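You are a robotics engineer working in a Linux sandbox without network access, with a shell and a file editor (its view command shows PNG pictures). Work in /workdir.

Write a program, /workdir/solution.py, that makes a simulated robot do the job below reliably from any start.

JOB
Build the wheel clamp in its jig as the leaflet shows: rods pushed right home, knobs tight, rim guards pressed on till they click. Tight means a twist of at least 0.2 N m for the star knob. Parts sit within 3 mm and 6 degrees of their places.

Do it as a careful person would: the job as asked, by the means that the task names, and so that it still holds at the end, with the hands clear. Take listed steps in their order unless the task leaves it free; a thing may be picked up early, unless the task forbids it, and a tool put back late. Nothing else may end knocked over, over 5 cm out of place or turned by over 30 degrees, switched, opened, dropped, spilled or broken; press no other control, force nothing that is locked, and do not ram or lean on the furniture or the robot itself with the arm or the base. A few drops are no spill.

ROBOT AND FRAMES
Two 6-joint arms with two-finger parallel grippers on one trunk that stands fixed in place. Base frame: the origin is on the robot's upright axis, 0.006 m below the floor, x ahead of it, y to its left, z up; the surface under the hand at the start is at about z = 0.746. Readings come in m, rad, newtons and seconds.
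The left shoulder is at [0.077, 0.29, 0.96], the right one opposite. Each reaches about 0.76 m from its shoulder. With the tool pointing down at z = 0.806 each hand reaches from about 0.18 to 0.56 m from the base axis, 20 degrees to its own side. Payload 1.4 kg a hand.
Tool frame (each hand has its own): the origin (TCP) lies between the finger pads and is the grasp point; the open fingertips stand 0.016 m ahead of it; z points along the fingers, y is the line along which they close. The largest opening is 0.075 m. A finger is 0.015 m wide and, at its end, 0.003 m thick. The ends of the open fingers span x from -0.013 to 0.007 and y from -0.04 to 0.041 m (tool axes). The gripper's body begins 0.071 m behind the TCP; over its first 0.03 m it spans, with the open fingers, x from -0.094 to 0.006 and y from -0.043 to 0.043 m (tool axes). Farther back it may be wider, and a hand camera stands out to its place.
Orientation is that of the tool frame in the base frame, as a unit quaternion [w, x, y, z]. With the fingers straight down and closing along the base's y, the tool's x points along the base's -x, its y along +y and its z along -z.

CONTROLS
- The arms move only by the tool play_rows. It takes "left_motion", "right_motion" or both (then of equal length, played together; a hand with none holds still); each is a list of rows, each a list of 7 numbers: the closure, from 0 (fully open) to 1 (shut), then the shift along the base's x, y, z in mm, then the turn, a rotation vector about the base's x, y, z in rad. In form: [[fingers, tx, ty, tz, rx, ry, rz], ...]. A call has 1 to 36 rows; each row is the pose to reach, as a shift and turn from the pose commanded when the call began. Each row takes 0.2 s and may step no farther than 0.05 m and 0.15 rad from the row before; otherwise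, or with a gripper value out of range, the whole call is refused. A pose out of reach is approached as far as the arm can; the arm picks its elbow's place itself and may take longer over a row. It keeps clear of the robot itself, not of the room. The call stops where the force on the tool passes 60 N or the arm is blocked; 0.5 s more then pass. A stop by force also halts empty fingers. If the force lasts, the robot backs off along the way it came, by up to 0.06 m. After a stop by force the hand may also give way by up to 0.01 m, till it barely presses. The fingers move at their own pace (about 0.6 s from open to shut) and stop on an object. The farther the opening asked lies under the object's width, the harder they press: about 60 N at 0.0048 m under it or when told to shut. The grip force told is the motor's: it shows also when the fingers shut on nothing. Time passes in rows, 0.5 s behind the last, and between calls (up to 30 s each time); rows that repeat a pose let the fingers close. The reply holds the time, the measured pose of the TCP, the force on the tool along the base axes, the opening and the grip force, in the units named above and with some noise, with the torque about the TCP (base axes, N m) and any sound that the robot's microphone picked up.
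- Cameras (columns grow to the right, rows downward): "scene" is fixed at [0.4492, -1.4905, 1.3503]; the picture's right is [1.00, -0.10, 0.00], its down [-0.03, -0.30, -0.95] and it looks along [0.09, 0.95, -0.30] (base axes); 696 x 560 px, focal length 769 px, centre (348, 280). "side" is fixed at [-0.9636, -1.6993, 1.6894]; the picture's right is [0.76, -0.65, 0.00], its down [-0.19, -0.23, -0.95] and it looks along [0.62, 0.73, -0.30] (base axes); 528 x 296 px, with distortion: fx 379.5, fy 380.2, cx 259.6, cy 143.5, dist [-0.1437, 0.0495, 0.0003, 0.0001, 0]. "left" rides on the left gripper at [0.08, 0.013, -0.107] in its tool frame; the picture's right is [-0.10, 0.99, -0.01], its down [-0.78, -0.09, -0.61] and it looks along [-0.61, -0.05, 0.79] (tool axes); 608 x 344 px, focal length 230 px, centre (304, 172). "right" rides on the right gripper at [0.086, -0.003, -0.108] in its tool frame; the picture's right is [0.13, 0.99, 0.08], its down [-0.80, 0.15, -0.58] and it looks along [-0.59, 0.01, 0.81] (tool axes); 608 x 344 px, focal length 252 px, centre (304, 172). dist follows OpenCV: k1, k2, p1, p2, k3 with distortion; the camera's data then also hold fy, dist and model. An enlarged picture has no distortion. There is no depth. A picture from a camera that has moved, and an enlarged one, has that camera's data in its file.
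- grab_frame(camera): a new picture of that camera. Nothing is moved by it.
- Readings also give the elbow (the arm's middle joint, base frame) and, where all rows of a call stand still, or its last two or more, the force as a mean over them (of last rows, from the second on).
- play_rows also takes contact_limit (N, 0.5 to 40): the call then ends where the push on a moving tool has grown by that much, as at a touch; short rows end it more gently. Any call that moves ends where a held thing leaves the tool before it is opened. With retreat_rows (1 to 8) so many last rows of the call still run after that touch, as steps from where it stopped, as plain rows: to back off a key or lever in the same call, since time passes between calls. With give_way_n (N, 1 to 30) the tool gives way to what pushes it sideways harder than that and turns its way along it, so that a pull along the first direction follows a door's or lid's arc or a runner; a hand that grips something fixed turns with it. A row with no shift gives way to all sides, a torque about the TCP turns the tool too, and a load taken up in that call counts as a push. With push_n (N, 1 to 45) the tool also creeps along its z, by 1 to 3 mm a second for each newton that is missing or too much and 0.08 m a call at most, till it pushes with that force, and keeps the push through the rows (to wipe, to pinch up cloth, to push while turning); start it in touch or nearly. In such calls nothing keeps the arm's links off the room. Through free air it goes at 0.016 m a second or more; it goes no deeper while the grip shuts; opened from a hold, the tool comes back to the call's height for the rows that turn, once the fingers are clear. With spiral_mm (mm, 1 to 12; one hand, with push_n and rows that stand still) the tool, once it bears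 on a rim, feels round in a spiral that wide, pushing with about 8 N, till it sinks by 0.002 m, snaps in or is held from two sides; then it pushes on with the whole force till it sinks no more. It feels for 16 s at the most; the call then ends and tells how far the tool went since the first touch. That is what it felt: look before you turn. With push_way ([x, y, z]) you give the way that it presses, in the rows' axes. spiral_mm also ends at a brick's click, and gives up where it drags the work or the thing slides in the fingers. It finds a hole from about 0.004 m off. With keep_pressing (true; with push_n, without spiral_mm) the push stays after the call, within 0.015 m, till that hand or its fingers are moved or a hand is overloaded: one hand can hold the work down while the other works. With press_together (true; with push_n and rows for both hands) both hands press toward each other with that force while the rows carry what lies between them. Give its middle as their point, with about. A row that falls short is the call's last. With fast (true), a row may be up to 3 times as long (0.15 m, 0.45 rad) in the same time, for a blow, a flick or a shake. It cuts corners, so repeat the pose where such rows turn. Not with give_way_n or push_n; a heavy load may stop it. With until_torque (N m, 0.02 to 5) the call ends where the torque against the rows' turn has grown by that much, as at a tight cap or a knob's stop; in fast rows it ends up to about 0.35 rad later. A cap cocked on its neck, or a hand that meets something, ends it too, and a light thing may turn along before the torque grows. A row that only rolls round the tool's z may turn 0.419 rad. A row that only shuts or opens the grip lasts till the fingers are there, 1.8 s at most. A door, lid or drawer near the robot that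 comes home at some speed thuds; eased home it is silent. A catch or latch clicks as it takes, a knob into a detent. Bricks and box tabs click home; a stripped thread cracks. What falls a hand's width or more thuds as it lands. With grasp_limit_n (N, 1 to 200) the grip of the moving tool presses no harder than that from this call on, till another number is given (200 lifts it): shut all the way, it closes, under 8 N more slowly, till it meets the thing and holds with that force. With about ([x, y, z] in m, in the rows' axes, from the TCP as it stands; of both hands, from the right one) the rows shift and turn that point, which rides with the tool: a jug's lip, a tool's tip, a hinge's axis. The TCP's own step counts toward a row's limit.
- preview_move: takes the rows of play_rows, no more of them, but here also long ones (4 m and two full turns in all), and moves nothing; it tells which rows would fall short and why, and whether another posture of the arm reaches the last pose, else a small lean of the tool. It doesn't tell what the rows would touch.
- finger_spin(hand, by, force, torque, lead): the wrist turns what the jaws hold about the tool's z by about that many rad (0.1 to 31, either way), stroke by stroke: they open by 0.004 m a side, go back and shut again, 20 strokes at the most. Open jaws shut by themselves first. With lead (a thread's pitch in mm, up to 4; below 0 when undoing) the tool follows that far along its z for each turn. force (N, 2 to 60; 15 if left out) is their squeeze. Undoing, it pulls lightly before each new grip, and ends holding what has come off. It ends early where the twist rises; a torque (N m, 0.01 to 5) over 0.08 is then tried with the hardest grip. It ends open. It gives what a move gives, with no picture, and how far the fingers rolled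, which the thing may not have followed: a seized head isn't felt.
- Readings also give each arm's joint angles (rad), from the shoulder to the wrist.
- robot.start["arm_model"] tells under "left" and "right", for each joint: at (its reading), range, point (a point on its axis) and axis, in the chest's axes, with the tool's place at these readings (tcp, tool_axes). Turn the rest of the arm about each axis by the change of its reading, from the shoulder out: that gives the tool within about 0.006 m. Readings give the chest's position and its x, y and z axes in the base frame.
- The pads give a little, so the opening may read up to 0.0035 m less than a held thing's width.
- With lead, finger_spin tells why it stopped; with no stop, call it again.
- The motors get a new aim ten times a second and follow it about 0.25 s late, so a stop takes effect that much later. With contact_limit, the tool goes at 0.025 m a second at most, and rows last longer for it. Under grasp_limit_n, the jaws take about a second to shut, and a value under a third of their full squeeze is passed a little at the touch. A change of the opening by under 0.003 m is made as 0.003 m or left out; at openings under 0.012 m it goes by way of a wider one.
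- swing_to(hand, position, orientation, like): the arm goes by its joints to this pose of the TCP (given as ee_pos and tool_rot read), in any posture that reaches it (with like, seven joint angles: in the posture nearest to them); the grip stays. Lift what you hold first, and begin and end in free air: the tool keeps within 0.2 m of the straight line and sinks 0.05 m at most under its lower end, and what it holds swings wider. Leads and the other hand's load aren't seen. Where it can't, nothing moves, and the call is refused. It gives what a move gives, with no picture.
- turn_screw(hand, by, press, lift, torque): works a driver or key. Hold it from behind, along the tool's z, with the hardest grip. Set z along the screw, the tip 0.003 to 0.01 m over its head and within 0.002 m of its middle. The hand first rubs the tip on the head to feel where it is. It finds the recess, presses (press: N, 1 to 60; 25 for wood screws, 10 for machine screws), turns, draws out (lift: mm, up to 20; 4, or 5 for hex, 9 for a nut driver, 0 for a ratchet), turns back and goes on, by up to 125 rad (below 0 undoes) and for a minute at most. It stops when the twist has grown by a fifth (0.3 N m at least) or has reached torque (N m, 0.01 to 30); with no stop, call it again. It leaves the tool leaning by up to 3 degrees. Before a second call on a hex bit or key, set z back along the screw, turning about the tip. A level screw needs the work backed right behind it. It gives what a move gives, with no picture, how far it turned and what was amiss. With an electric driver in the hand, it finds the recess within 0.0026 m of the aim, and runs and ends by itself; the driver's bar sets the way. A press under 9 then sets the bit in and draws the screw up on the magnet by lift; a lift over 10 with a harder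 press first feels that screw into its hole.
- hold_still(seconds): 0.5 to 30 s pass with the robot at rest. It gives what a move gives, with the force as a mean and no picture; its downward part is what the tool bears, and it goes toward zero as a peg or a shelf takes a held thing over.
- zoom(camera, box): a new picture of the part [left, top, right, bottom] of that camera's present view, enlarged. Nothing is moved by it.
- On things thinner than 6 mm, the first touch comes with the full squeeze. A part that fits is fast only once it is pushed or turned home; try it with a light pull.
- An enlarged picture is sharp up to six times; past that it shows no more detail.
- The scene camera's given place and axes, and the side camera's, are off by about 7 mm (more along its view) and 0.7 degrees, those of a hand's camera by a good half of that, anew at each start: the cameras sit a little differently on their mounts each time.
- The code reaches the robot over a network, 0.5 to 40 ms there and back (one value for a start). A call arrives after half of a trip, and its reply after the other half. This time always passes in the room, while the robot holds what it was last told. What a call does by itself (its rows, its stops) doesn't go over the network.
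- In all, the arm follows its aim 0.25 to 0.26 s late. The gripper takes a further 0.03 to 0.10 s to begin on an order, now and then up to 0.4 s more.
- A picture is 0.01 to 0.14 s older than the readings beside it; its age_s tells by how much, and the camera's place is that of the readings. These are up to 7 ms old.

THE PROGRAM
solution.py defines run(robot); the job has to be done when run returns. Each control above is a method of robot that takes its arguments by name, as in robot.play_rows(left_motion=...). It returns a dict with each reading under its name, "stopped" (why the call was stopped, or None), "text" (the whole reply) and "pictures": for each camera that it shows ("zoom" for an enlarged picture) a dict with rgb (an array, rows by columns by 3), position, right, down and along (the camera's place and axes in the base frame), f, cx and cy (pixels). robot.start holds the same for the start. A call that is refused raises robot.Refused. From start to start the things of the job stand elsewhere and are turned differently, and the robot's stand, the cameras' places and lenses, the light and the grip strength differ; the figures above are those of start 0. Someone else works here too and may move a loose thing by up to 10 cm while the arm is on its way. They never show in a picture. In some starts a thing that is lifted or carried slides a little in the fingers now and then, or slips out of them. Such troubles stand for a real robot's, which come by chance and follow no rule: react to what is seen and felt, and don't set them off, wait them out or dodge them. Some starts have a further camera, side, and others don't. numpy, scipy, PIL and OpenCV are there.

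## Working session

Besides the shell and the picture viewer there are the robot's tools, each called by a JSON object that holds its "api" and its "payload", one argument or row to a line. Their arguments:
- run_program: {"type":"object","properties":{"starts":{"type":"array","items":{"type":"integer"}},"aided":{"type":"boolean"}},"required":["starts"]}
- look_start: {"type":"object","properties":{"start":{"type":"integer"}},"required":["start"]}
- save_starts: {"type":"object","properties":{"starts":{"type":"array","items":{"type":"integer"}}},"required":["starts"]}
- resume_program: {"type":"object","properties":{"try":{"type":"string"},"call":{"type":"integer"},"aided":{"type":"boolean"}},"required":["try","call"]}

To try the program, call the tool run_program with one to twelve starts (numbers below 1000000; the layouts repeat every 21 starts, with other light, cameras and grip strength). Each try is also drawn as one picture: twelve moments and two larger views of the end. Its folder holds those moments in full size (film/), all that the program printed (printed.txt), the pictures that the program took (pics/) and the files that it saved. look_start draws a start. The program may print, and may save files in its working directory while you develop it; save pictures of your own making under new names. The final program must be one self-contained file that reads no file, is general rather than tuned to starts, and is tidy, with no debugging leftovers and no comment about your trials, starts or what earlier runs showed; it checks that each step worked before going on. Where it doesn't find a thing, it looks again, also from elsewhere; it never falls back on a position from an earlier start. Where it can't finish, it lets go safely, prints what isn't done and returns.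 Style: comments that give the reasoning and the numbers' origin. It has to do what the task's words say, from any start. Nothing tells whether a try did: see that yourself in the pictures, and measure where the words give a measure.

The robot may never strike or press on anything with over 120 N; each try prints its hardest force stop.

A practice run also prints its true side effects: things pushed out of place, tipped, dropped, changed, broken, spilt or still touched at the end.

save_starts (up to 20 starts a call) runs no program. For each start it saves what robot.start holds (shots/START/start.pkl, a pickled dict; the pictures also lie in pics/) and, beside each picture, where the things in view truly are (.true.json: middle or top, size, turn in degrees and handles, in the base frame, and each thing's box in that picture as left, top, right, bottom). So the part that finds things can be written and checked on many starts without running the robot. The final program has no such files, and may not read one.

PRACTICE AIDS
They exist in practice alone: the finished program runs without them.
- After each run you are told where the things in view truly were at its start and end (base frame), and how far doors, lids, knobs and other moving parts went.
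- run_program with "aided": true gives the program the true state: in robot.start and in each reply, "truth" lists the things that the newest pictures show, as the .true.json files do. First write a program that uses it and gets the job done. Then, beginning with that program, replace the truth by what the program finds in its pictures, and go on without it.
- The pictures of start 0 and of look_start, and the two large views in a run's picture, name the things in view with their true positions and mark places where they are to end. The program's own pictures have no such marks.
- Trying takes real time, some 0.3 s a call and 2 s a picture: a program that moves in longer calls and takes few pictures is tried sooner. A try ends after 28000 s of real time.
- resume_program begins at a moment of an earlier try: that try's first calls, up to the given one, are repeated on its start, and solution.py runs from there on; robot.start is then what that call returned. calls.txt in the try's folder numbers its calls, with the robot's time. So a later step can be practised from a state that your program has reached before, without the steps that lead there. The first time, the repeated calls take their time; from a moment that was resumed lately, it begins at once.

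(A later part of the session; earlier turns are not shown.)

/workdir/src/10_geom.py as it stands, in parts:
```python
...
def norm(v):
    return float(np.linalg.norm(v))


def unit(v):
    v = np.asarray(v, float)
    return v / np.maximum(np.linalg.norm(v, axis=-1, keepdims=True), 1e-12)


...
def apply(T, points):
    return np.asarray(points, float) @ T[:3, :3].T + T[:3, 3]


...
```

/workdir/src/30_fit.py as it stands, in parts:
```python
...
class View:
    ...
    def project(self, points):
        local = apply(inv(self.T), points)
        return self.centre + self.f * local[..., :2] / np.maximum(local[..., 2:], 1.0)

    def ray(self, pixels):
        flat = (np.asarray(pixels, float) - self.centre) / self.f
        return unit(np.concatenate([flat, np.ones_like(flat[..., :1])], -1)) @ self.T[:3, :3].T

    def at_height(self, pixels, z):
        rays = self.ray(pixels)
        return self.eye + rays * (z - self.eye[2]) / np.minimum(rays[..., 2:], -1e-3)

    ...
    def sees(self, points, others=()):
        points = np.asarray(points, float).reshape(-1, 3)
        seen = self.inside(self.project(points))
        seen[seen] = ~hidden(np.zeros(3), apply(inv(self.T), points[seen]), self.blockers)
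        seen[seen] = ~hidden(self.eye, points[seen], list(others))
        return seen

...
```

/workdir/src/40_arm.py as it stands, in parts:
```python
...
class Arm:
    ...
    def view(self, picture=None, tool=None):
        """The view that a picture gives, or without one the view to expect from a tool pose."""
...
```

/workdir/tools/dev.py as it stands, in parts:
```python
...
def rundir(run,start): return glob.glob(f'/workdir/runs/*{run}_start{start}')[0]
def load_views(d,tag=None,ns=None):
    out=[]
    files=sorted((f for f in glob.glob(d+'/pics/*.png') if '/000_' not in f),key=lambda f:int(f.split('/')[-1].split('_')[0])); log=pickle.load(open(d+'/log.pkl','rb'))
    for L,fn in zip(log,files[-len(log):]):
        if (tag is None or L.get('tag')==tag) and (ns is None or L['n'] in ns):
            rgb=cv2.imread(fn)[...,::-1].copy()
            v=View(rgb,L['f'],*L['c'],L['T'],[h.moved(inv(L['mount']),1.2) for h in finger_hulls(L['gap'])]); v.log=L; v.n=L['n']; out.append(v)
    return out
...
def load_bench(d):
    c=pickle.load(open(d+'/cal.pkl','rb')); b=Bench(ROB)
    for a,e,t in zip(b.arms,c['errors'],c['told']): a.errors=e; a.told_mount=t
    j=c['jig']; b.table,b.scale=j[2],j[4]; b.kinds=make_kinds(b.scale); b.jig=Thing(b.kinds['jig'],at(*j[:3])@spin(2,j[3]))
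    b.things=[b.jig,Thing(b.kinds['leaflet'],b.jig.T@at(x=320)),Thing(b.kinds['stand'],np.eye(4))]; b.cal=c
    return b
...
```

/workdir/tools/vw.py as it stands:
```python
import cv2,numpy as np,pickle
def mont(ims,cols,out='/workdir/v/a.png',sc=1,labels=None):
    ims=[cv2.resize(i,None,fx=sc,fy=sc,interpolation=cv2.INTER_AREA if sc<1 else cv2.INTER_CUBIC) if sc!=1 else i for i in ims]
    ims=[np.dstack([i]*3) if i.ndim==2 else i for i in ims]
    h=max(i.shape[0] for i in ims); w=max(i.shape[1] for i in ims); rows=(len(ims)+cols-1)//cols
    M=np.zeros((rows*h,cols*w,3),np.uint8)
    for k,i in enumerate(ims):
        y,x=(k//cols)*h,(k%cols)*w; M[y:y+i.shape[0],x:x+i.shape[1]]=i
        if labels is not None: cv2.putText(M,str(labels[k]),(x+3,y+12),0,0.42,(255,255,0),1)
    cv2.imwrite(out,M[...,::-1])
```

{"api": "run_program", "payload": {
  "starts": [0,1,2,3,4,5,6,7,8,9],
  "aided": true
}}

```text
start 0: the program ran to its end; ended at 178 s after 99 calls; force stops 0; side effects: none; picture: runs/014_start0/film.png
truly, at the start (base frame, m): end bracket middle [0.624, 0.329, 0.761], turned 100.0 degrees; head carriage middle [0.361, 0.375, 0.767], turned -129.0 degrees; sliding bracket middle [0.468, 0.47, 0.767], turned 1.0 degrees; guide rod middle [0.321, 0.015, 0.752], turned -178.0 degrees; guide rod middle [0.424, 0.062, 0.752], turned -175.0 degrees; clamp claw middle [0.492, -0.306, 0.776], turned -147.0 degrees; clamp claw middle [0.569, -0.329, 0.776], turned 156.0 degrees; clamp claw middle [0.707, -0.271, 0.776], turned 81.0 degrees; clamp claw middle [0.638, -0.112, 0.776], turned 62.0 degrees; star knob middle [0.568, -0.154, 0.76], turned -154.0 degrees; star knob middle [0.721, -0.175, 0.76], turned -150.0 degrees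; rim guard middle [0.479, -0.156, 0.755], turned 150.0 degrees; rim guard middle [0.325, -0.253, 0.755], turned -50.0 degrees; rim guard middle [0.422, -0.455, 0.755], turned 158.0 degrees; rim guard middle [0.407, -0.4, 0.762], turned 31.0 degrees
truly, at the end (base frame, m): end bracket middle [0.624, 0.329, 0.761], turned 100.0 degrees; head carriage middle [0.361, 0.375, 0.767], turned -129.0 degrees; sliding bracket middle [0.468, 0.47, 0.767], turned 1.0 degrees; guide rod middle [0.321, 0.015, 0.752], turned -178.0 degrees; guide rod middle [0.424, 0.062, 0.752], turned -175.0 degrees; clamp claw middle [0.492, -0.306, 0.776], turned -147.0 degrees; clamp claw middle [0.569, -0.329, 0.776], turned 156.0 degrees; clamp claw middle [0.707, -0.271, 0.776], turned 81.0 degrees; clamp claw middle [0.638, -0.112, 0.776], turned 62.0 degrees; star knob middle [0.568, -0.154, 0.76], turned -154.0 degrees; star knob middle [0.721, -0.175, 0.76], turned -150.0 degrees; rim guard middle [0.479, -0.156, 0.755], turned 150.0 degrees; rim guard middle [0.325, -0.253, 0.755], turned -50.0 degrees; rim guard middle [0.422, -0.455, 0.755], turned 158.0 degrees; rim guard middle [0.407, -0.4, 0.762], turned 31.0 degrees

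start 1: the program ran to its end; ended at 171 s after 98 calls; force stops 0; side effects: none; picture: runs/014_start1/film.png
truly, at the start (base frame, m): end bracket middle [0.699, 0.428, 0.753], turned 97.0 degrees; head carriage middle [0.501, 0.58, 0.76], turned -75.0 degrees; sliding bracket middle [0.648, 0.597, 0.76], turned -31.0 degrees; guide rod middle [0.378, 0.202, 0.757], turned 175.0 degrees; guide rod middle [0.428, 0.198, 0.757], turned 175.0 degrees; clamp claw middle [0.461, 0.126, 0.77], turned -68.0 degrees; clamp claw middle [0.514, -0.215, 0.77], turned 114.0 degrees; clamp claw middle [0.49, -0.051, 0.77], turned -16.0 degrees; clamp claw middle [0.687, -0.219, 0.77], turned -6.0 degrees; star knob middle [0.729, 0.008, 0.752], turned -172.0 degrees; star knob middle [0.615, -0.188, 0.752], turned 137.0 degrees; rim guard middle [0.343, -0.008, 0.746], turned -115.0 degrees; rim guard middle [0.348, -0.141, 0.756], turned -103.0 degrees; rim guard middle [0.413, -0.299, 0.746], turned -109.0 degrees; rim guard middle [0.366, -0.336, 0.746], turned 6.0 degrees
truly, at the end (base frame, m): end bracket middle [0.699, 0.428, 0.753], turned 97.0 degrees; head carriage middle [0.501, 0.58, 0.76], turned -75.0 degrees; sliding bracket middle [0.648, 0.597, 0.76], turned -31.0 degrees; guide rod middle [0.378, 0.202, 0.757], turned 175.0 degrees; guide rod middle [0.428, 0.198, 0.757], turned 175.0 degrees; clamp claw middle [0.461, 0.126, 0.77], turned -68.0 degrees; clamp claw middle [0.514, -0.215, 0.77], turned 114.0 degrees; clamp claw middle [0.49, -0.051, 0.77], turned -16.0 degrees; clamp claw middle [0.687, -0.219, 0.77], turned -6.0 degrees; star knob middle [0.729, 0.008, 0.752], turned -172.0 degrees; star knob middle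 [0.615, -0.188, 0.752], turned 137.0 degrees; rim guard middle [0.343, -0.008, 0.746], turned -115.0 degrees; rim guard middle [0.348, -0.141, 0.756], turned -103.0 degrees; rim guard middle [0.413, -0.299, 0.746], turned -109.0 degrees; rim guard middle [0.366, -0.336, 0.746], turned 6.0 degrees

start 2: the program ran to its end; ended at 177 s after 99 calls; force stops 0; side effects: none; picture: runs/014_start2/film.png
truly, at the start (base frame, m): end bracket middle [0.663, 0.159, 0.757], turned -19.0 degrees; head carriage middle [0.365, 0.48, 0.764], turned 179.0 degrees; sliding bracket middle [0.495, 0.393, 0.764], turned 158.0 degrees; guide rod middle [0.316, 0.148, 0.749], turned 180.0 degrees; guide rod middle [0.393, 0.106, 0.762], turned 177.0 degrees; clamp claw middle [0.545, 0.076, 0.781], turned -173.0 degrees; clamp claw middle [0.412, -0.452, 0.773], turned -79.0 degrees; clamp claw middle [0.452, -0.089, 0.773], turned 169.0 degrees; clamp claw middle [0.549, -0.273, 0.773], turned -98.0 degrees; star knob middle [0.666, -0.079, 0.757], turned -121.0 degrees; star knob middle [0.629, -0.147, 0.757], turned -159.0 degrees; rim guard middle [0.348, -0.1, 0.751], turned 137.0 degrees; rim guard middle [0.335, -0.235, 0.759], turned 8.0 degrees; rim guard middle [0.352, -0.193, 0.761], turned -94.0 degrees; rim guard middle [0.355, -0.266, 0.761], turned -115.0 degrees
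truly, at the end (base frame, m): end bracket middle [0.663, 0.159, 0.757], turned -19.0 degrees; head carriage middle [0.365, 0.48, 0.764], turned 179.0 degrees; sliding bracket middle [0.495, 0.393, 0.764], turned 158.0 degrees; guide rod middle [0.316, 0.148, 0.749], turned 180.0 degrees; guide rod middle [0.393, 0.106, 0.762], turned 177.0 degrees; clamp claw middle [0.545, 0.076, 0.781], turned -173.0 degrees; clamp claw middle [0.412, -0.452, 0.773], turned -79.0 degrees; clamp claw middle [0.452, -0.089, 0.773], turned 169.0 degrees; clamp claw middle [0.549, -0.273, 0.773], turned -98.0 degrees; star knob middle [0.666, -0.079, 0.757], turned -121.0 degrees; star knob middle [0.629, -0.147, 0.757], turned -159.0 degrees; rim guard middle [0.355, -0.266, 0.761], turned -115.0 degrees

start 3: the program ran to its end; ended at 182 s after 99 calls; force stops 0; side effects: none; picture: runs/014_start3/film.png
truly, at the start (base frame, m): end bracket middle [0.612, 0.43, 0.765], turned 52.0 degrees; head carriage middle [0.437, 0.345, 0.772], turned -149.0 degrees; sliding bracket middle [0.6, 0.256, 0.772], turned 50.0 degrees; guide rod middle [0.316, 0.05, 0.756], turned 176.0 degrees; guide rod middle [0.402, 0.046, 0.765], turned -96.0 degrees; clamp claw middle [0.59, -0.262, 0.781], turned -141.0 degrees; clamp claw middle [0.473, -0.201, 0.781], turned -112.0 degrees; clamp claw middle [0.654, -0.119, 0.781], turned -106.0 degrees; clamp claw middle [0.489, -0.424, 0.781], turned -81.0 degrees; star knob middle [0.666, -0.065, 0.764], turned -10.0 degrees; star knob middle [0.475, -0.257, 0.764], turned 3.0 degrees; rim guard middle [0.309, -0.146, 0.759], turned 172.0 degrees; rim guard middle [0.327, -0.289, 0.768], turned -102.0 degrees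; rim guard middle [0.308, -0.385, 0.768], turned -52.0 degrees; rim guard middle [0.429, -0.501, 0.759], turned -145.0 degrees
truly, at the end (base frame, m): end bracket middle [0.612, 0.43, 0.765], turned 52.0 degrees; head carriage middle [0.437, 0.345, 0.772], turned -149.0 degrees; sliding bracket middle [0.6, 0.256, 0.772], turned 50.0 degrees; guide rod middle [0.316, 0.05, 0.756], turned 176.0 degrees; guide rod middle [0.402, 0.046, 0.765], turned -96.0 degrees; clamp claw middle [0.59, -0.262, 0.781], turned -141.0 degrees; clamp claw middle [0.473, -0.201, 0.781], turned -112.0 degrees; clamp claw middle [0.654, -0.119, 0.781], turned -106.0 degrees; clamp claw middle [0.489, -0.424, 0.781], turned -81.0 degrees; star knob middle [0.666, -0.065, 0.764], turned -10.0 degrees; star knob middle [0.475, -0.257, 0.764], turned 3.0 degrees; rim guard middle [0.309, -0.146, 0.759], turned 172.0 degrees; rim guard middle [0.327, -0.289, 0.768], turned -102.0 degrees; rim guard middle [0.308, -0.385, 0.768], turned -52.0 degrees; rim guard middle [0.429, -0.501, 0.759], turned -145.0 degrees

start 4: the program ran to its end; ended at 182 s after 99 calls; force stops 0; side effects: none; picture: runs/014_start4/film.png
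truly, at the start (base frame, m): end bracket middle [0.589, 0.362, 0.765], turned 127.0 degrees; head carriage middle [0.345, 0.383, 0.772], turned -112.0 degrees; sliding bracket middle [0.49, 0.254, 0.772], turned -75.0 degrees; guide rod middle [0.34, -0.002, 0.77], turned -174.0 degrees; guide rod middle [0.389, 0.002, 0.77], turned -174.0 degrees; clamp claw middle [0.504, -0.222, 0.782], turned 77.0 degrees; clamp claw middle [0.506, 0.088, 0.79], turned -122.0 degrees; clamp claw middle [0.324, -0.207, 0.782], turned -36.0 degrees; clamp claw middle [0.606, -0.345, 0.782], turned -101.0 degrees; star knob middle [0.624, -0.193, 0.765], turned 124.0 degrees; star knob middle [0.383, -0.467, 0.773], turned -78.0 degrees; rim guard middle [0.372, -0.212, 0.759], turned 107.0 degrees; rim guard middle [0.332, -0.316, 0.759], turned -109.0 degrees; rim guard middle [0.385, -0.333, 0.767], turned 92.0 degrees; rim guard middle [0.679, -0.294, 0.759], turned 105.0 degrees
truly, at the end (base frame, m): end bracket middle [0.589, 0.362, 0.765], turned 127.0 degrees; head carriage middle [0.345, 0.383, 0.772], turned -112.0 degrees; sliding bracket middle [0.49, 0.254, 0.772], turned -75.0 degrees; guide rod middle [0.34, -0.002, 0.77], turned -174.0 degrees; guide rod middle [0.389, 0.002, 0.77], turned -174.0 degrees; clamp claw middle [0.504, -0.222, 0.782], turned 77.0 degrees; clamp claw middle [0.506, 0.088, 0.79], turned -122.0 degrees; clamp claw middle [0.324, -0.207, 0.782], turned -36.0 degrees; clamp claw middle [0.606, -0.345, 0.782], turned -101.0 degrees; star knob middle [0.624, -0.193, 0.765], turned 124.0 degrees; star knob middle [0.383, -0.467, 0.773], turned -78.0 degrees; rim guard middle [0.372, -0.212, 0.759], turned 107.0 degrees; rim guard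 middle [0.332, -0.316, 0.759], turned -109.0 degrees; rim guard middle [0.385, -0.333, 0.767], turned 92.0 degrees; rim guard middle [0.679, -0.294, 0.759], turned 105.0 degrees

start 5: the program ran to its end; ended at 176 s after 98 calls; force stops 0; side effects: none; picture: runs/014_start5/film.png
truly, at the start (base frame, m): end bracket middle [0.659, 0.376, 0.76], turned 57.0 degrees; head carriage middle [0.408, 0.387, 0.767], turned -74.0 degrees; sliding bracket middle [0.556, 0.562, 0.767], turned -85.0 degrees; guide rod middle [0.318, 0.176, 0.751], turned 176.0 degrees; guide rod middle [0.431, 0.132, 0.751], turned -178.0 degrees; clamp claw middle [0.536, -0.213, 0.776], turned -132.0 degrees; clamp claw middle [0.516, -0.386, 0.776], turned 48.0 degrees; clamp claw middle [0.666, -0.199, 0.776], turned 79.0 degrees; clamp claw middle [0.574, -0.06, 0.776], turned 80.0 degrees; star knob middle [0.632, -0.118, 0.76], turned -147.0 degrees; star knob middle [0.504, -0.115, 0.76], turned 111.0 degrees; rim guard middle [0.355, -0.185, 0.762], turned 11.0 degrees; rim guard middle [0.297, -0.166, 0.754], turned -158.0 degrees; rim guard middle [0.354, -0.271, 0.762], turned 87.0 degrees; rim guard middle [0.311, -0.35, 0.754], turned 58.0 degrees
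truly, at the end (base frame, m): end bracket middle [0.659, 0.376, 0.76], turned 57.0 degrees; head carriage middle [0.408, 0.387, 0.767], turned -74.0 degrees; sliding bracket middle [0.556, 0.562, 0.767], turned -85.0 degrees; guide rod middle [0.318, 0.176, 0.751], turned 176.0 degrees; guide rod middle [0.431, 0.132, 0.751], turned -178.0 degrees; clamp claw middle [0.536, -0.213, 0.776], turned -132.0 degrees; clamp claw middle [0.516, -0.386, 0.776], turned 48.0 degrees; clamp claw middle [0.666, -0.199, 0.776], turned 79.0 degrees; clamp claw middle [0.574, -0.06, 0.776], turned 80.0 degrees; star knob middle [0.632, -0.118, 0.76], turned -147.0 degrees; star knob middle [0.504, -0.115, 0.76], turned 111.0 degrees; rim guard middle [0.355, -0.185, 0.762], turned 11.0 degrees; rim guard middle [0.297, -0.166, 0.754], turned -158.0 degrees; rim guard middle [0.354, -0.271, 0.762], turned 87.0 degrees; rim guard middle [0.311, -0.35, 0.754], turned 58.0 degrees

start 6: the program ran to its end; ended at 177 s after 99 calls; force stops 0; side effects: none; picture: runs/014_start6/film.png
truly, at the start (base frame, m): end bracket middle [0.54, 0.393, 0.756], turned -16.0 degrees; head carriage middle [0.416, 0.374, 0.762], turned -170.0 degrees; sliding bracket middle [0.73, 0.433, 0.762], turned -16.0 degrees; guide rod middle [0.387, 0.071, 0.747], turned -179.0 degrees; guide rod middle [0.514, 0.073, 0.747], turned 180.0 degrees; clamp claw middle [0.713, -0.314, 0.772], turned -150.0 degrees; clamp claw middle [0.441, -0.183, 0.779], turned 71.0 degrees; clamp claw middle [0.772, -0.239, 0.772], turned 0.0 degrees; clamp claw middle [0.55, -0.311, 0.772], turned -13.0 degrees; star knob middle [0.755, -0.068, 0.755], turned 93.0 degrees; star knob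 middle [0.637, -0.154, 0.755], turned -152.0 degrees; rim guard middle [0.382, -0.226, 0.749], turned -109.0 degrees; rim guard middle [0.428, -0.308, 0.757], turned -65.0 degrees; rim guard middle [0.394, -0.28, 0.749], turned -104.0 degrees; rim guard middle [0.43, -0.474, 0.749], turned 134.0 degrees
truly, at the end (base frame, m): end bracket middle [0.54, 0.393, 0.756], turned -16.0 degrees; head carriage middle [0.416, 0.374, 0.762], turned -170.0 degrees; sliding bracket middle [0.73, 0.433, 0.762], turned -16.0 degrees; guide rod middle [0.387, 0.071, 0.747], turned -179.0 degrees; guide rod middle [0.514, 0.073, 0.747], turned 180.0 degrees; clamp claw middle [0.713, -0.314, 0.772], turned -150.0 degrees; clamp claw middle [0.441, -0.183, 0.779], turned 71.0 degrees; clamp claw middle [0.772, -0.239, 0.772], turned 0.0 degrees; clamp claw middle [0.55, -0.311, 0.772], turned -13.0 degrees; star knob middle [0.755, -0.068, 0.755], turned 93.0 degrees; star knob middle [0.637, -0.154, 0.755], turned -152.0 degrees; rim guard middle [0.382, -0.226, 0.749], turned -109.0 degrees; rim guard middle [0.428, -0.308, 0.757], turned -65.0 degrees; rim guard middle [0.394, -0.28, 0.749], turned -104.0 degrees; rim guard middle [0.43, -0.474, 0.749], turned 134.0 degrees

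start 7: the program ran to its end; ended at 185 s after 98 calls; force stops 0; side effects: none; picture: runs/014_start7/film.png
truly, at the start (base frame, m): end bracket middle [0.582, 0.305, 0.746], turned -35.0 degrees; head carriage middle [0.273, 0.255, 0.753], turned -16.0 degrees; sliding bracket middle [0.413, 0.311, 0.753], turned -124.0 degrees; guide rod middle [0.296, -0.057, 0.751], turned -176.0 degrees; guide rod middle [0.378, -0.088, 0.737], turned -177.0 degrees; clamp claw middle [0.518, -0.403, 0.763], turned 116.0 degrees; clamp claw middle [0.483, -0.468, 0.763], turned 171.0 degrees; clamp claw middle [0.625, -0.152, 0.763], turned 33.0 degrees; clamp claw middle [0.254, -0.19, 0.763], turned -53.0 degrees; star knob middle [0.546, -0.24, 0.746], turned 65.0 degrees; star knob middle [0.602, -0.294, 0.746], turned -46.0 degrees; rim guard middle [0.265, -0.276, 0.74], turned 158.0 degrees; rim guard middle [0.314, -0.281, 0.74], turned -94.0 degrees; rim guard middle [0.34, -0.479, 0.75], turned -99.0 degrees; rim guard middle [0.421, -0.552, 0.74], turned 39.0 degrees
truly, at the end (base frame, m): end bracket middle [0.582, 0.305, 0.746], turned -35.0 degrees; head carriage middle [0.273, 0.255, 0.753], turned -16.0 degrees; sliding bracket middle [0.413, 0.311, 0.753], turned -124.0 degrees; guide rod middle [0.296, -0.057, 0.751], turned -176.0 degrees; guide rod middle [0.378, -0.088, 0.737], turned -177.0 degrees; clamp claw middle [0.518, -0.403, 0.763], turned 116.0 degrees; clamp claw middle [0.483, -0.468, 0.763], turned 171.0 degrees; clamp claw middle [0.625, -0.152, 0.763], turned 33.0 degrees; clamp claw middle [0.254, -0.19, 0.763], turned -53.0 degrees; star knob middle [0.546, -0.24, 0.746], turned 65.0 degrees;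 star knob middle [0.602, -0.294, 0.746], turned -46.0 degrees; rim guard middle [0.265, -0.276, 0.74], turned 158.0 degrees; rim guard middle [0.314, -0.281, 0.74], turned -94.0 degrees; rim guard middle [0.34, -0.479, 0.75], turned -99.0 degrees; rim guard middle [0.421, -0.552, 0.74], turned 39.0 degrees

start 8: the program ran to its end; ended at 172 s after 97 calls; force stops 0; side effects: none; picture: runs/014_start8/film.png
truly, at the start (base frame, m): end bracket middle [0.666, 0.368, 0.754], turned 148.0 degrees; head carriage middle [0.426, 0.538, 0.761], turned 78.0 degrees; sliding bracket middle [0.459, 0.358, 0.761], turned -74.0 degrees; guide rod middle [0.3, 0.119, 0.759], turned -2.0 degrees; guide rod middle [0.36, 0.113, 0.754], turned -93.0 degrees; clamp claw middle [0.245, -0.399, 0.771], turned 123.0 degrees; clamp claw middle [0.259, 0.123, 0.771], turned -54.0 degrees; clamp claw middle [0.561, -0.174, 0.771], turned -171.0 degrees; clamp claw middle [0.431, -0.338, 0.771], turned 68.0 degrees; star knob middle [0.576, -0.123, 0.754], turned -168.0 degrees; rim guard middle [0.271, -0.082, 0.748], turned 161.0 degrees; rim guard middle [0.257, -0.213, 0.748], turned -22.0 degrees; rim guard middle [0.241, -0.257, 0.748], turned 35.0 degrees; rim guard middle [0.256, -0.344, 0.748], turned -17.0 degrees
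truly, at the end (base frame, m): end bracket middle [0.666, 0.368, 0.754], turned 148.0 degrees; head carriage middle [0.426, 0.538, 0.761], turned 78.0 degrees; sliding bracket middle [0.459, 0.358, 0.761], turned -74.0 degrees; guide rod middle [0.3, 0.119, 0.759], turned -2.0 degrees; guide rod middle [0.36, 0.113, 0.754], turned -93.0 degrees; clamp claw middle [0.245, -0.399, 0.771], turned 123.0 degrees; clamp claw middle [0.259, 0.123, 0.771], turned -54.0 degrees; clamp claw middle [0.561, -0.174, 0.771], turned -171.0 degrees; clamp claw middle [0.431, -0.338, 0.771], turned 68.0 degrees; star knob middle [0.609, 0.01, 0.754], turned 95.0 degrees; star knob middle [0.576, -0.123, 0.754], turned -168.0 degrees; rim guard middle [0.271, -0.082, 0.748], turned 161.0 degrees; rim guard middle [0.257, -0.213, 0.748], turned -22.0 degrees; rim guard middle [0.241, -0.257, 0.748], turned 35.0 degrees; rim guard middle [0.256, -0.344, 0.748], turned -17.0 degrees

start 9: the program ran to its end; ended at 182 s after 98 calls; force stops 0; side effects: none; picture: runs/014_start9/film.png
truly, at the start (base frame, m): end bracket middle [0.624, 0.384, 0.757], turned 62.0 degrees; head carriage middle [0.375, 0.269, 0.764], turned -45.0 degrees; sliding bracket middle [0.658, 0.209, 0.764], turned -167.0 degrees; guide rod middle [0.315, -0.003, 0.748], turned 180.0 degrees; guide rod middle [0.394, 0.004, 0.762], turned -180.0 degrees; clamp claw middle [0.629, -0.297, 0.773], turned -30.0 degrees; clamp claw middle [0.468, -0.34, 0.773], turned 4.0 degrees; clamp claw middle [0.478, -0.209, 0.773], turned 84.0 degrees; clamp claw middle [0.462, -0.395, 0.773], turned 66.0 degrees; star knob middle [0.679, -0.206, 0.757], turned -110.0 degrees; star knob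 middle [0.532, -0.257, 0.757], turned -139.0 degrees; rim guard middle [0.426, -0.212, 0.751], turned -86.0 degrees; rim guard middle [0.352, -0.373, 0.758], turned 72.0 degrees; rim guard middle [0.317, -0.46, 0.751], turned -79.0 degrees; rim guard middle [0.46, -0.544, 0.751], turned -19.0 degrees
truly, at the end (base frame, m): end bracket middle [0.624, 0.384, 0.757], turned 62.0 degrees; head carriage middle [0.375, 0.269, 0.764], turned -45.0 degrees; sliding bracket middle [0.658, 0.209, 0.764], turned -167.0 degrees; guide rod middle [0.315, -0.003, 0.748], turned 180.0 degrees; guide rod middle [0.394, 0.004, 0.762], turned -180.0 degrees; clamp claw middle [0.629, -0.297, 0.773], turned -30.0 degrees; clamp claw middle [0.468, -0.34, 0.773], turned 4.0 degrees; clamp claw middle [0.478, -0.209, 0.773], turned 84.0 degrees; clamp claw middle [0.462, -0.395, 0.773], turned 66.0 degrees; star knob middle [0.679, -0.206, 0.757], turned -110.0 degrees; star knob middle [0.532, -0.257, 0.757], turned -139.0 degrees; rim guard middle [0.426, -0.212, 0.751], turned -86.0 degrees; rim guard middle [0.352, -0.373, 0.758], turned 72.0 degrees; rim guard middle [0.317, -0.46, 0.751], turned -79.0 degrees; rim guard middle [0.46, -0.544, 0.751], turned -19.0 degrees
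```

```bash
cd /workdir && for s in 0 1 2 3 4 5 6 7 8 9; do tools/pr 014 $s 5 200 | grep -v end; done | cut -c10-; cat > /tmp/h.py <<'EOF'
import sys; sys.path.insert(0,'/workdir/tools')
from dev import *
def ortho(b,V,z=0):
    X,Y=np.meshgrid(np.arange(1050,140,-2.),np.arange(720,-720,-2.),indexing='ij'); P=np.dstack([X,Y,0*X+b.table+z])
    best=np.zeros(X.shape); im=np.zeros(X.shape+(3,),np.uint8)
    for v in V:
        m=np.ones(v.rgb.shape[:2],np.uint8)
        for h in v.blockers: cv2.fillConvexPoly(m,cv2.convexHull(v.project(apply(v.T,h.points)).astype(np.int32)),0)
        m=cv2.erode(m,np.ones((9,9),np.uint8))
        px=v.project(P).astype(np.float32); d=P-v.eye; w=cv2.remap(m,px,None,cv2.INTER_NEAREST)*(-d[...,2])/np.linalg.norm(d,axis=2)
        c=cv2.remap(v.rgb,px,None,cv2.INTER_LINEAR); s=w>best; im[s]=c[s]; best[s]=w[s]
    return im
if __name__=='__main__':
  ims=[]
  for s in (2,4,6,8):
    d=rundir('014',s); ims.append(ortho(load_bench(d),load_views(d,'survey')))
  mont(ims,2)
EOF
rm -f v/a.png; python3 /tmp/h.py
```

```text
 jig [543.57  82.   744.66] 3.8117671281863736 scale 0.9977
 right off [-0.4 -0.4  0.8 -0.2 -1.9  4.9] tw [ 3.9 -3.6  2.5 -0.2 -0.2 -0.3] 0.84 res 9 [0.62 0.54 0.43 0.07 0.14 0.11]
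 left off [ 0.2  0.2  0.  -0.9 -0.   0.1] tw [-0.1  3.3  4.9 -0.1 -0.5  0.1] 0.82 res 9 [0.46 0.48 0.34 0.09 0.22 0.1 ]
jig [573.41 186.45 731.72] -5.4568544074545695 scale 1.0742
right off [ 0.3  0.1  0.4 -2.4  3.6 -2.2] tw [-7.6  6.5  2.8  0.1 -0.5  0.2] 0.85 res 9 [0.75 0.74 0.86 0.09 0.12 0.12]
left off [-0.3  0.3  0.6 -1.8 -0.2 -4.8] tw [ 2.7  1.5  5.   0.2 -0.9 -0.2] 0.81 res 9 [0.28 0.87 0.3  0.05 0.17 0.16]
 jig [529.8  122.98 744.16] -2.0212305253022738 scale 1.0025
 right off [-0.1 -0.3  0.6  1.5 -0.9 -4. ] tw [ 2.5  1.6  5.4 -0.1 -0.5 -0.1] 0.83 res 9 [0.86 0.83 0.4  0.08 0.14 0.15]
 left off [-0.1  0.2 -0.1  2.9 -1.3  1.4] tw [ 4.9 -0.3  3.7  0.  -0.4 -0.1] 0.85 res 9 [0.58 0.64 0.27 0.09 0.22 0.1 ]
 jig [535.47  48.8  750.94] -3.229203334791952 scale 1.0457
 right off [ 0.3  0.1  0.5  2.   0.9 -2.3] tw [12.7  0.8  6.5  0.  -0.5  0. ] 0.84 res 9 [0.46 0.47 0.3  0.08 0.08 0.1 ]
 left off [ 0.1  0.   0.4 -1.4  0.7 -2.4] tw [-2.4  2.3  8.8  0.2 -0.3  0.1] 0.81 res 9 [0.42 0.34 0.32 0.08 0.19 0.12]
 jig [526.84  22.15 749.08] 5.597925810630253 scale 1.0468
 right off [ 0.5 -0.1  0.2 -1.2  2.3 -2.5] tw [-6.5  4.9  4.1 -0.  -0.2  0.3] 0.81 res 9 [0.6  0.7  0.48 0.08 0.16 0.12]
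 left off [-0.3  0.3  0.4  2.2 -3.2 -0.6] tw [ 7.9 -5.8  4.7 -0.3 -0.5 -0.2] 0.78 res 9 [0.57 0.59 0.5  0.07 0.32 0.12]
 jig [540.87 178.71 744.58] -0.798525348358099 scale 1.0210
 right off [0.5 0.2 0.6 0.9 1.1 1.6] tw [ 7.4  2.2  6.5 -0.2 -0.8  0. ] 0.82 res 9 [0.35 0.37 0.6  0.09 0.16 0.09]
 left off [-0.5 -0.   0.1  1.  -3.6 -1.7] tw [ 4.3 -0.4  3.9 -0.1 -0.2 -0.4] 0.72 res 9 [0.36 0.42 0.66 0.11 0.26 0.13]
 jig [613.18 108.43 740.18] 0.8041576188404971 scale 1.0188
 right off [-0.3  0.   0.3  0.3 -1.8  2.7] tw [ 3.6 -6.5  4.1 -0.2 -0.3 -0.2] 0.79 res 9 [0.88 0.97 0.55 0.1  0.27 0.11]
 left off [ 0.4  0.3 -0.1 -6.6  0.   1.2] tw [-26.   -3.5  10.5   0.3  -0.2  -0.6] 0.75 res 9 [0.57 0.94 0.46 0.1  0.09 0.14]
 jig [486.88 -42.41 731.22] 3.6275727597978933 scale 1.0461
 right off [-0.3 -0.   0.3 -6.   0.6  2.7] tw [-22.2  -2.    9.6  -0.1  -0.3   0. ] 0.88 res 9 [0.49 0.48 0.38 0.12 0.15 0.11]
 left off [ 0.3  0.3  0.8  0.9  2.6 -1.1] tw [11.9  4.3  7.4  0.  -0.8  0.1] 0.80 res 9 [0.49 0.59 0.4  0.09 0.09 0.11]
jig [490.33 118.88 737.97] -1.2767347133271578 scale 1.0343
right off [ 0.1  0.3  0.4  3.6  2.5 -0.6] tw [19.3  6.2  2.1  0.3 -0.4  0.8] 0.84 res 9 [0.84 0.89 0.34 0.06 0.21 0.12]
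left off [ 0.2  0.3  0.4 -2.  -0.2  1. ] tw [-5.9 -1.9  8.4  0.  -0.6  0.1] 0.76 res 9 [0.56 0.49 0.46 0.07 0.22 0.17]
 jig [534.93   8.6  741.43] 0.24832330384381832 scale 1.0381
 right off [ 0.1 -0.1  0.4  2.7  1.6 -0.3] tw [11.3  4.   1.9  0.2 -0.2  0.3] 0.84 res 9 [0.45 0.42 0.26 0.07 0.17 0.11]
 left off [-0.4  0.4  0.4  5.1 -1.  -1.9] tw [21.9  0.7  4.5 -0.  -0.8  0.5] 0.83 res 9 [0.49 0.73 0.48 0.1  0.16 0.11]
```

View /workdir/v/a.png

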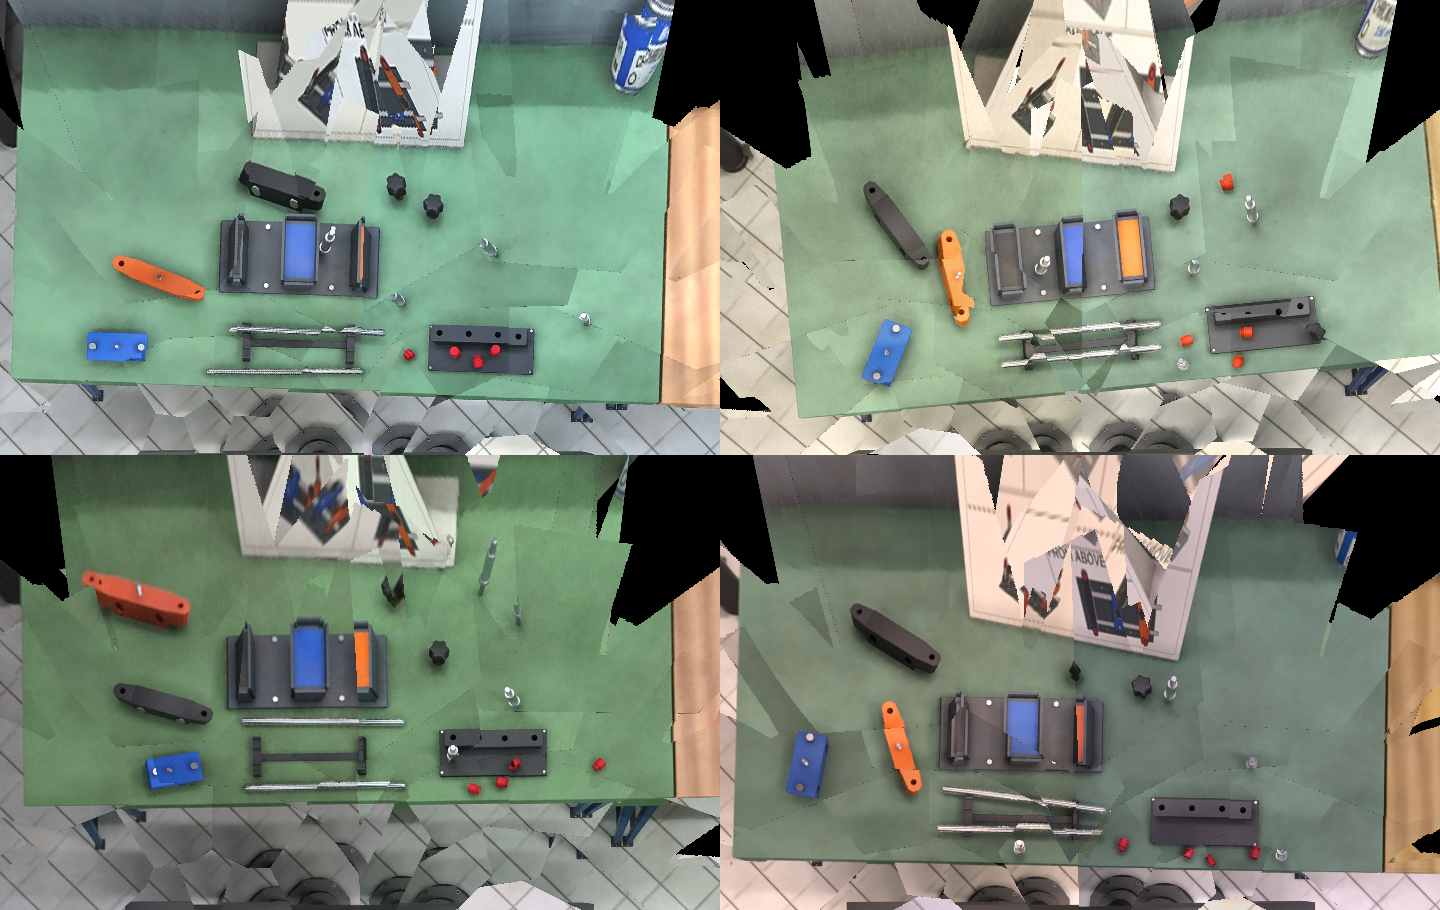

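```bash
cd /workdir && cat > /tmp/m.py <<'EOF'
import sys; sys.path.insert(0,'/workdir/tools')
from dev import *
def tints(view):
    r,g,b=np.log(cv2.GaussianBlur(view.rgb,(0,0),0.8).astype(np.float32)+8).transpose(2,0,1)
    return np.dstack([g,g-(r+b)/2,r-b])
ims=[]
for s,ks in ((2,(4,9)),(4,(1,8)),(6,(5,13)),(8,(0,9))):
    d=rundir('014',s); b=load_bench(d); V=load_views(d,'survey')[:13]
    G=apply(b.jig.T,[(x,y,0) for x in range(-200,201,20) for y in range(-600,501,20)])
    S=np.vstack([tints(v)[tuple(v.project(G[v.sees(G)]).astype(int).T[::-1])] for v in V])
    mat=np.median(S[S[:,1]>np.percentile(S[:,1],35)],0); print(mat,np.percentile(S[:,1],[10,20,30,40,60,90]))
    for k in ks:
        v=V[k]; t=tints(v)-mat
        warm=t[...,2]>.9; blue=t[...,2]<-.6; dark=((t[...,1]<-.13)&(t[...,0]<0)|(t[...,0]<-.8))&~warm&~blue
        im=cv2.GaussianBlur(v.rgb,(0,0),.8); med=cv2.medianBlur(im,21)
        busy=(cv2.absdiff(im,med).max(2)>6+.08*med[...,1])
        ims+=[v.rgb,(np.dstack([warm,dark,blue])*255).astype(np.uint8),busy.astype(np.uint8)*255]
mont(ims,6,sc=.5)
EOF
rm -f v/a.png; python3 /tmp/m.py
```

```text
[ 5.2   0.24 -0.16] [-0.01  0.09  0.22  0.23  0.24  0.26]
[ 5.23  0.15 -0.01] [-0.01  0.    0.11  0.14  0.14  0.16]
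[5.06 0.28 0.02] [0.03 0.07 0.24 0.26 0.27 0.3 ]Traceback (most recent call last):
  File "/tmp/m.py", line 13, in <module>
    v=V[k]; t=tints(v)-mat
      ~^^^
IndexError: list index out of range
```

View /workdir/v/a.png

```text
The path /workdir/v/a.png does not exist. Please provide a valid path.
```

```bash
cd /workdir && sed -i 's/(6,(5,13))/(6,(5,12))/; s/t\[...,1\]<-.13/t[...,1]<-.5*(mat[1]-np.percentile(S[:,1],8))/' /tmp/m.py && sed -i 's/mont(ims,6,sc=.5)/mont(ims,6,sc=.52)/' /tmp/m.py && python3 /tmp/m.py
```

```text
[ 5.2   0.24 -0.16] [-0.01  0.09  0.22  0.23  0.24  0.26]
[ 5.23  0.15 -0.01] [-0.01  0.    0.11  0.14  0.14  0.16]
[5.06 0.28 0.02] [0.03 0.07 0.24 0.26 0.27 0.3 ]
[ 4.84  0.1  -0.04] [-0.08 -0.06  0.06  0.09  0.1   0.11]
```

View /workdir/v/a.png

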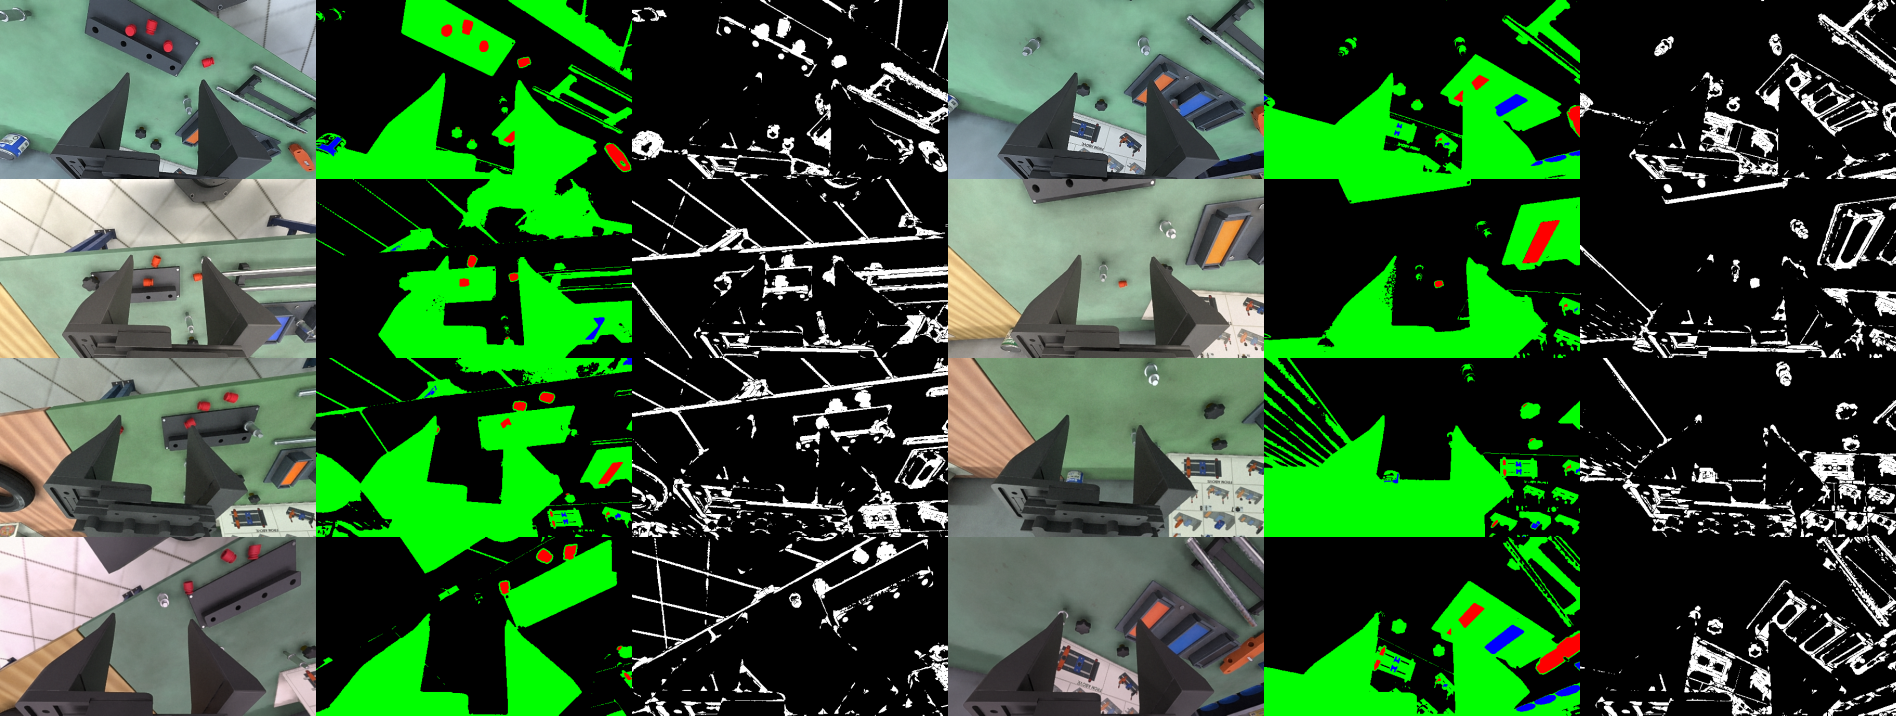

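```bash
cd /workdir && cat > /tmp/l.py <<'EOF'
import sys; sys.path.insert(0,'/workdir/tools')
from dev import *
d=rundir('011',4); b=load_bench(d); v=load_views(d,'leaflet')[0]
A=np.array([754,230,b.table]);B=np.array([710,-190,b.table]); n=unit(A-B)
r=v.ray(np.array([607-174,343-18.])); p=v.eye+r*((A-v.eye)@n)/(r@n); print(norm(A-B),p-A,norm((p-A)[:2]),norm(p-A))
d=rundir('011',18); b=load_bench(d); v=load_views(d,'leaflet')[0]
A=v.at_height(np.array([607-88,343-(975-688.)]),b.table); B=v.at_height(np.array([607-160,343-(1028-688.)]),b.table); n=unit(A-B)
r=v.ray(np.array([607-217,343-18.])); p=v.eye+r*((A-v.eye)@n)/(r@n); print(A,p-A,norm((p-A)[:2]),norm(p-A))
EOF
python3 /tmp/l.py
```

```text
422.298472647013 [146.62 -15.36 262.94] 147.42143049723822 301.4479727368087
[665.01 352.55 736.79] [143.84   7.95 263.69] 144.05766545074968 300.47608097392214
```

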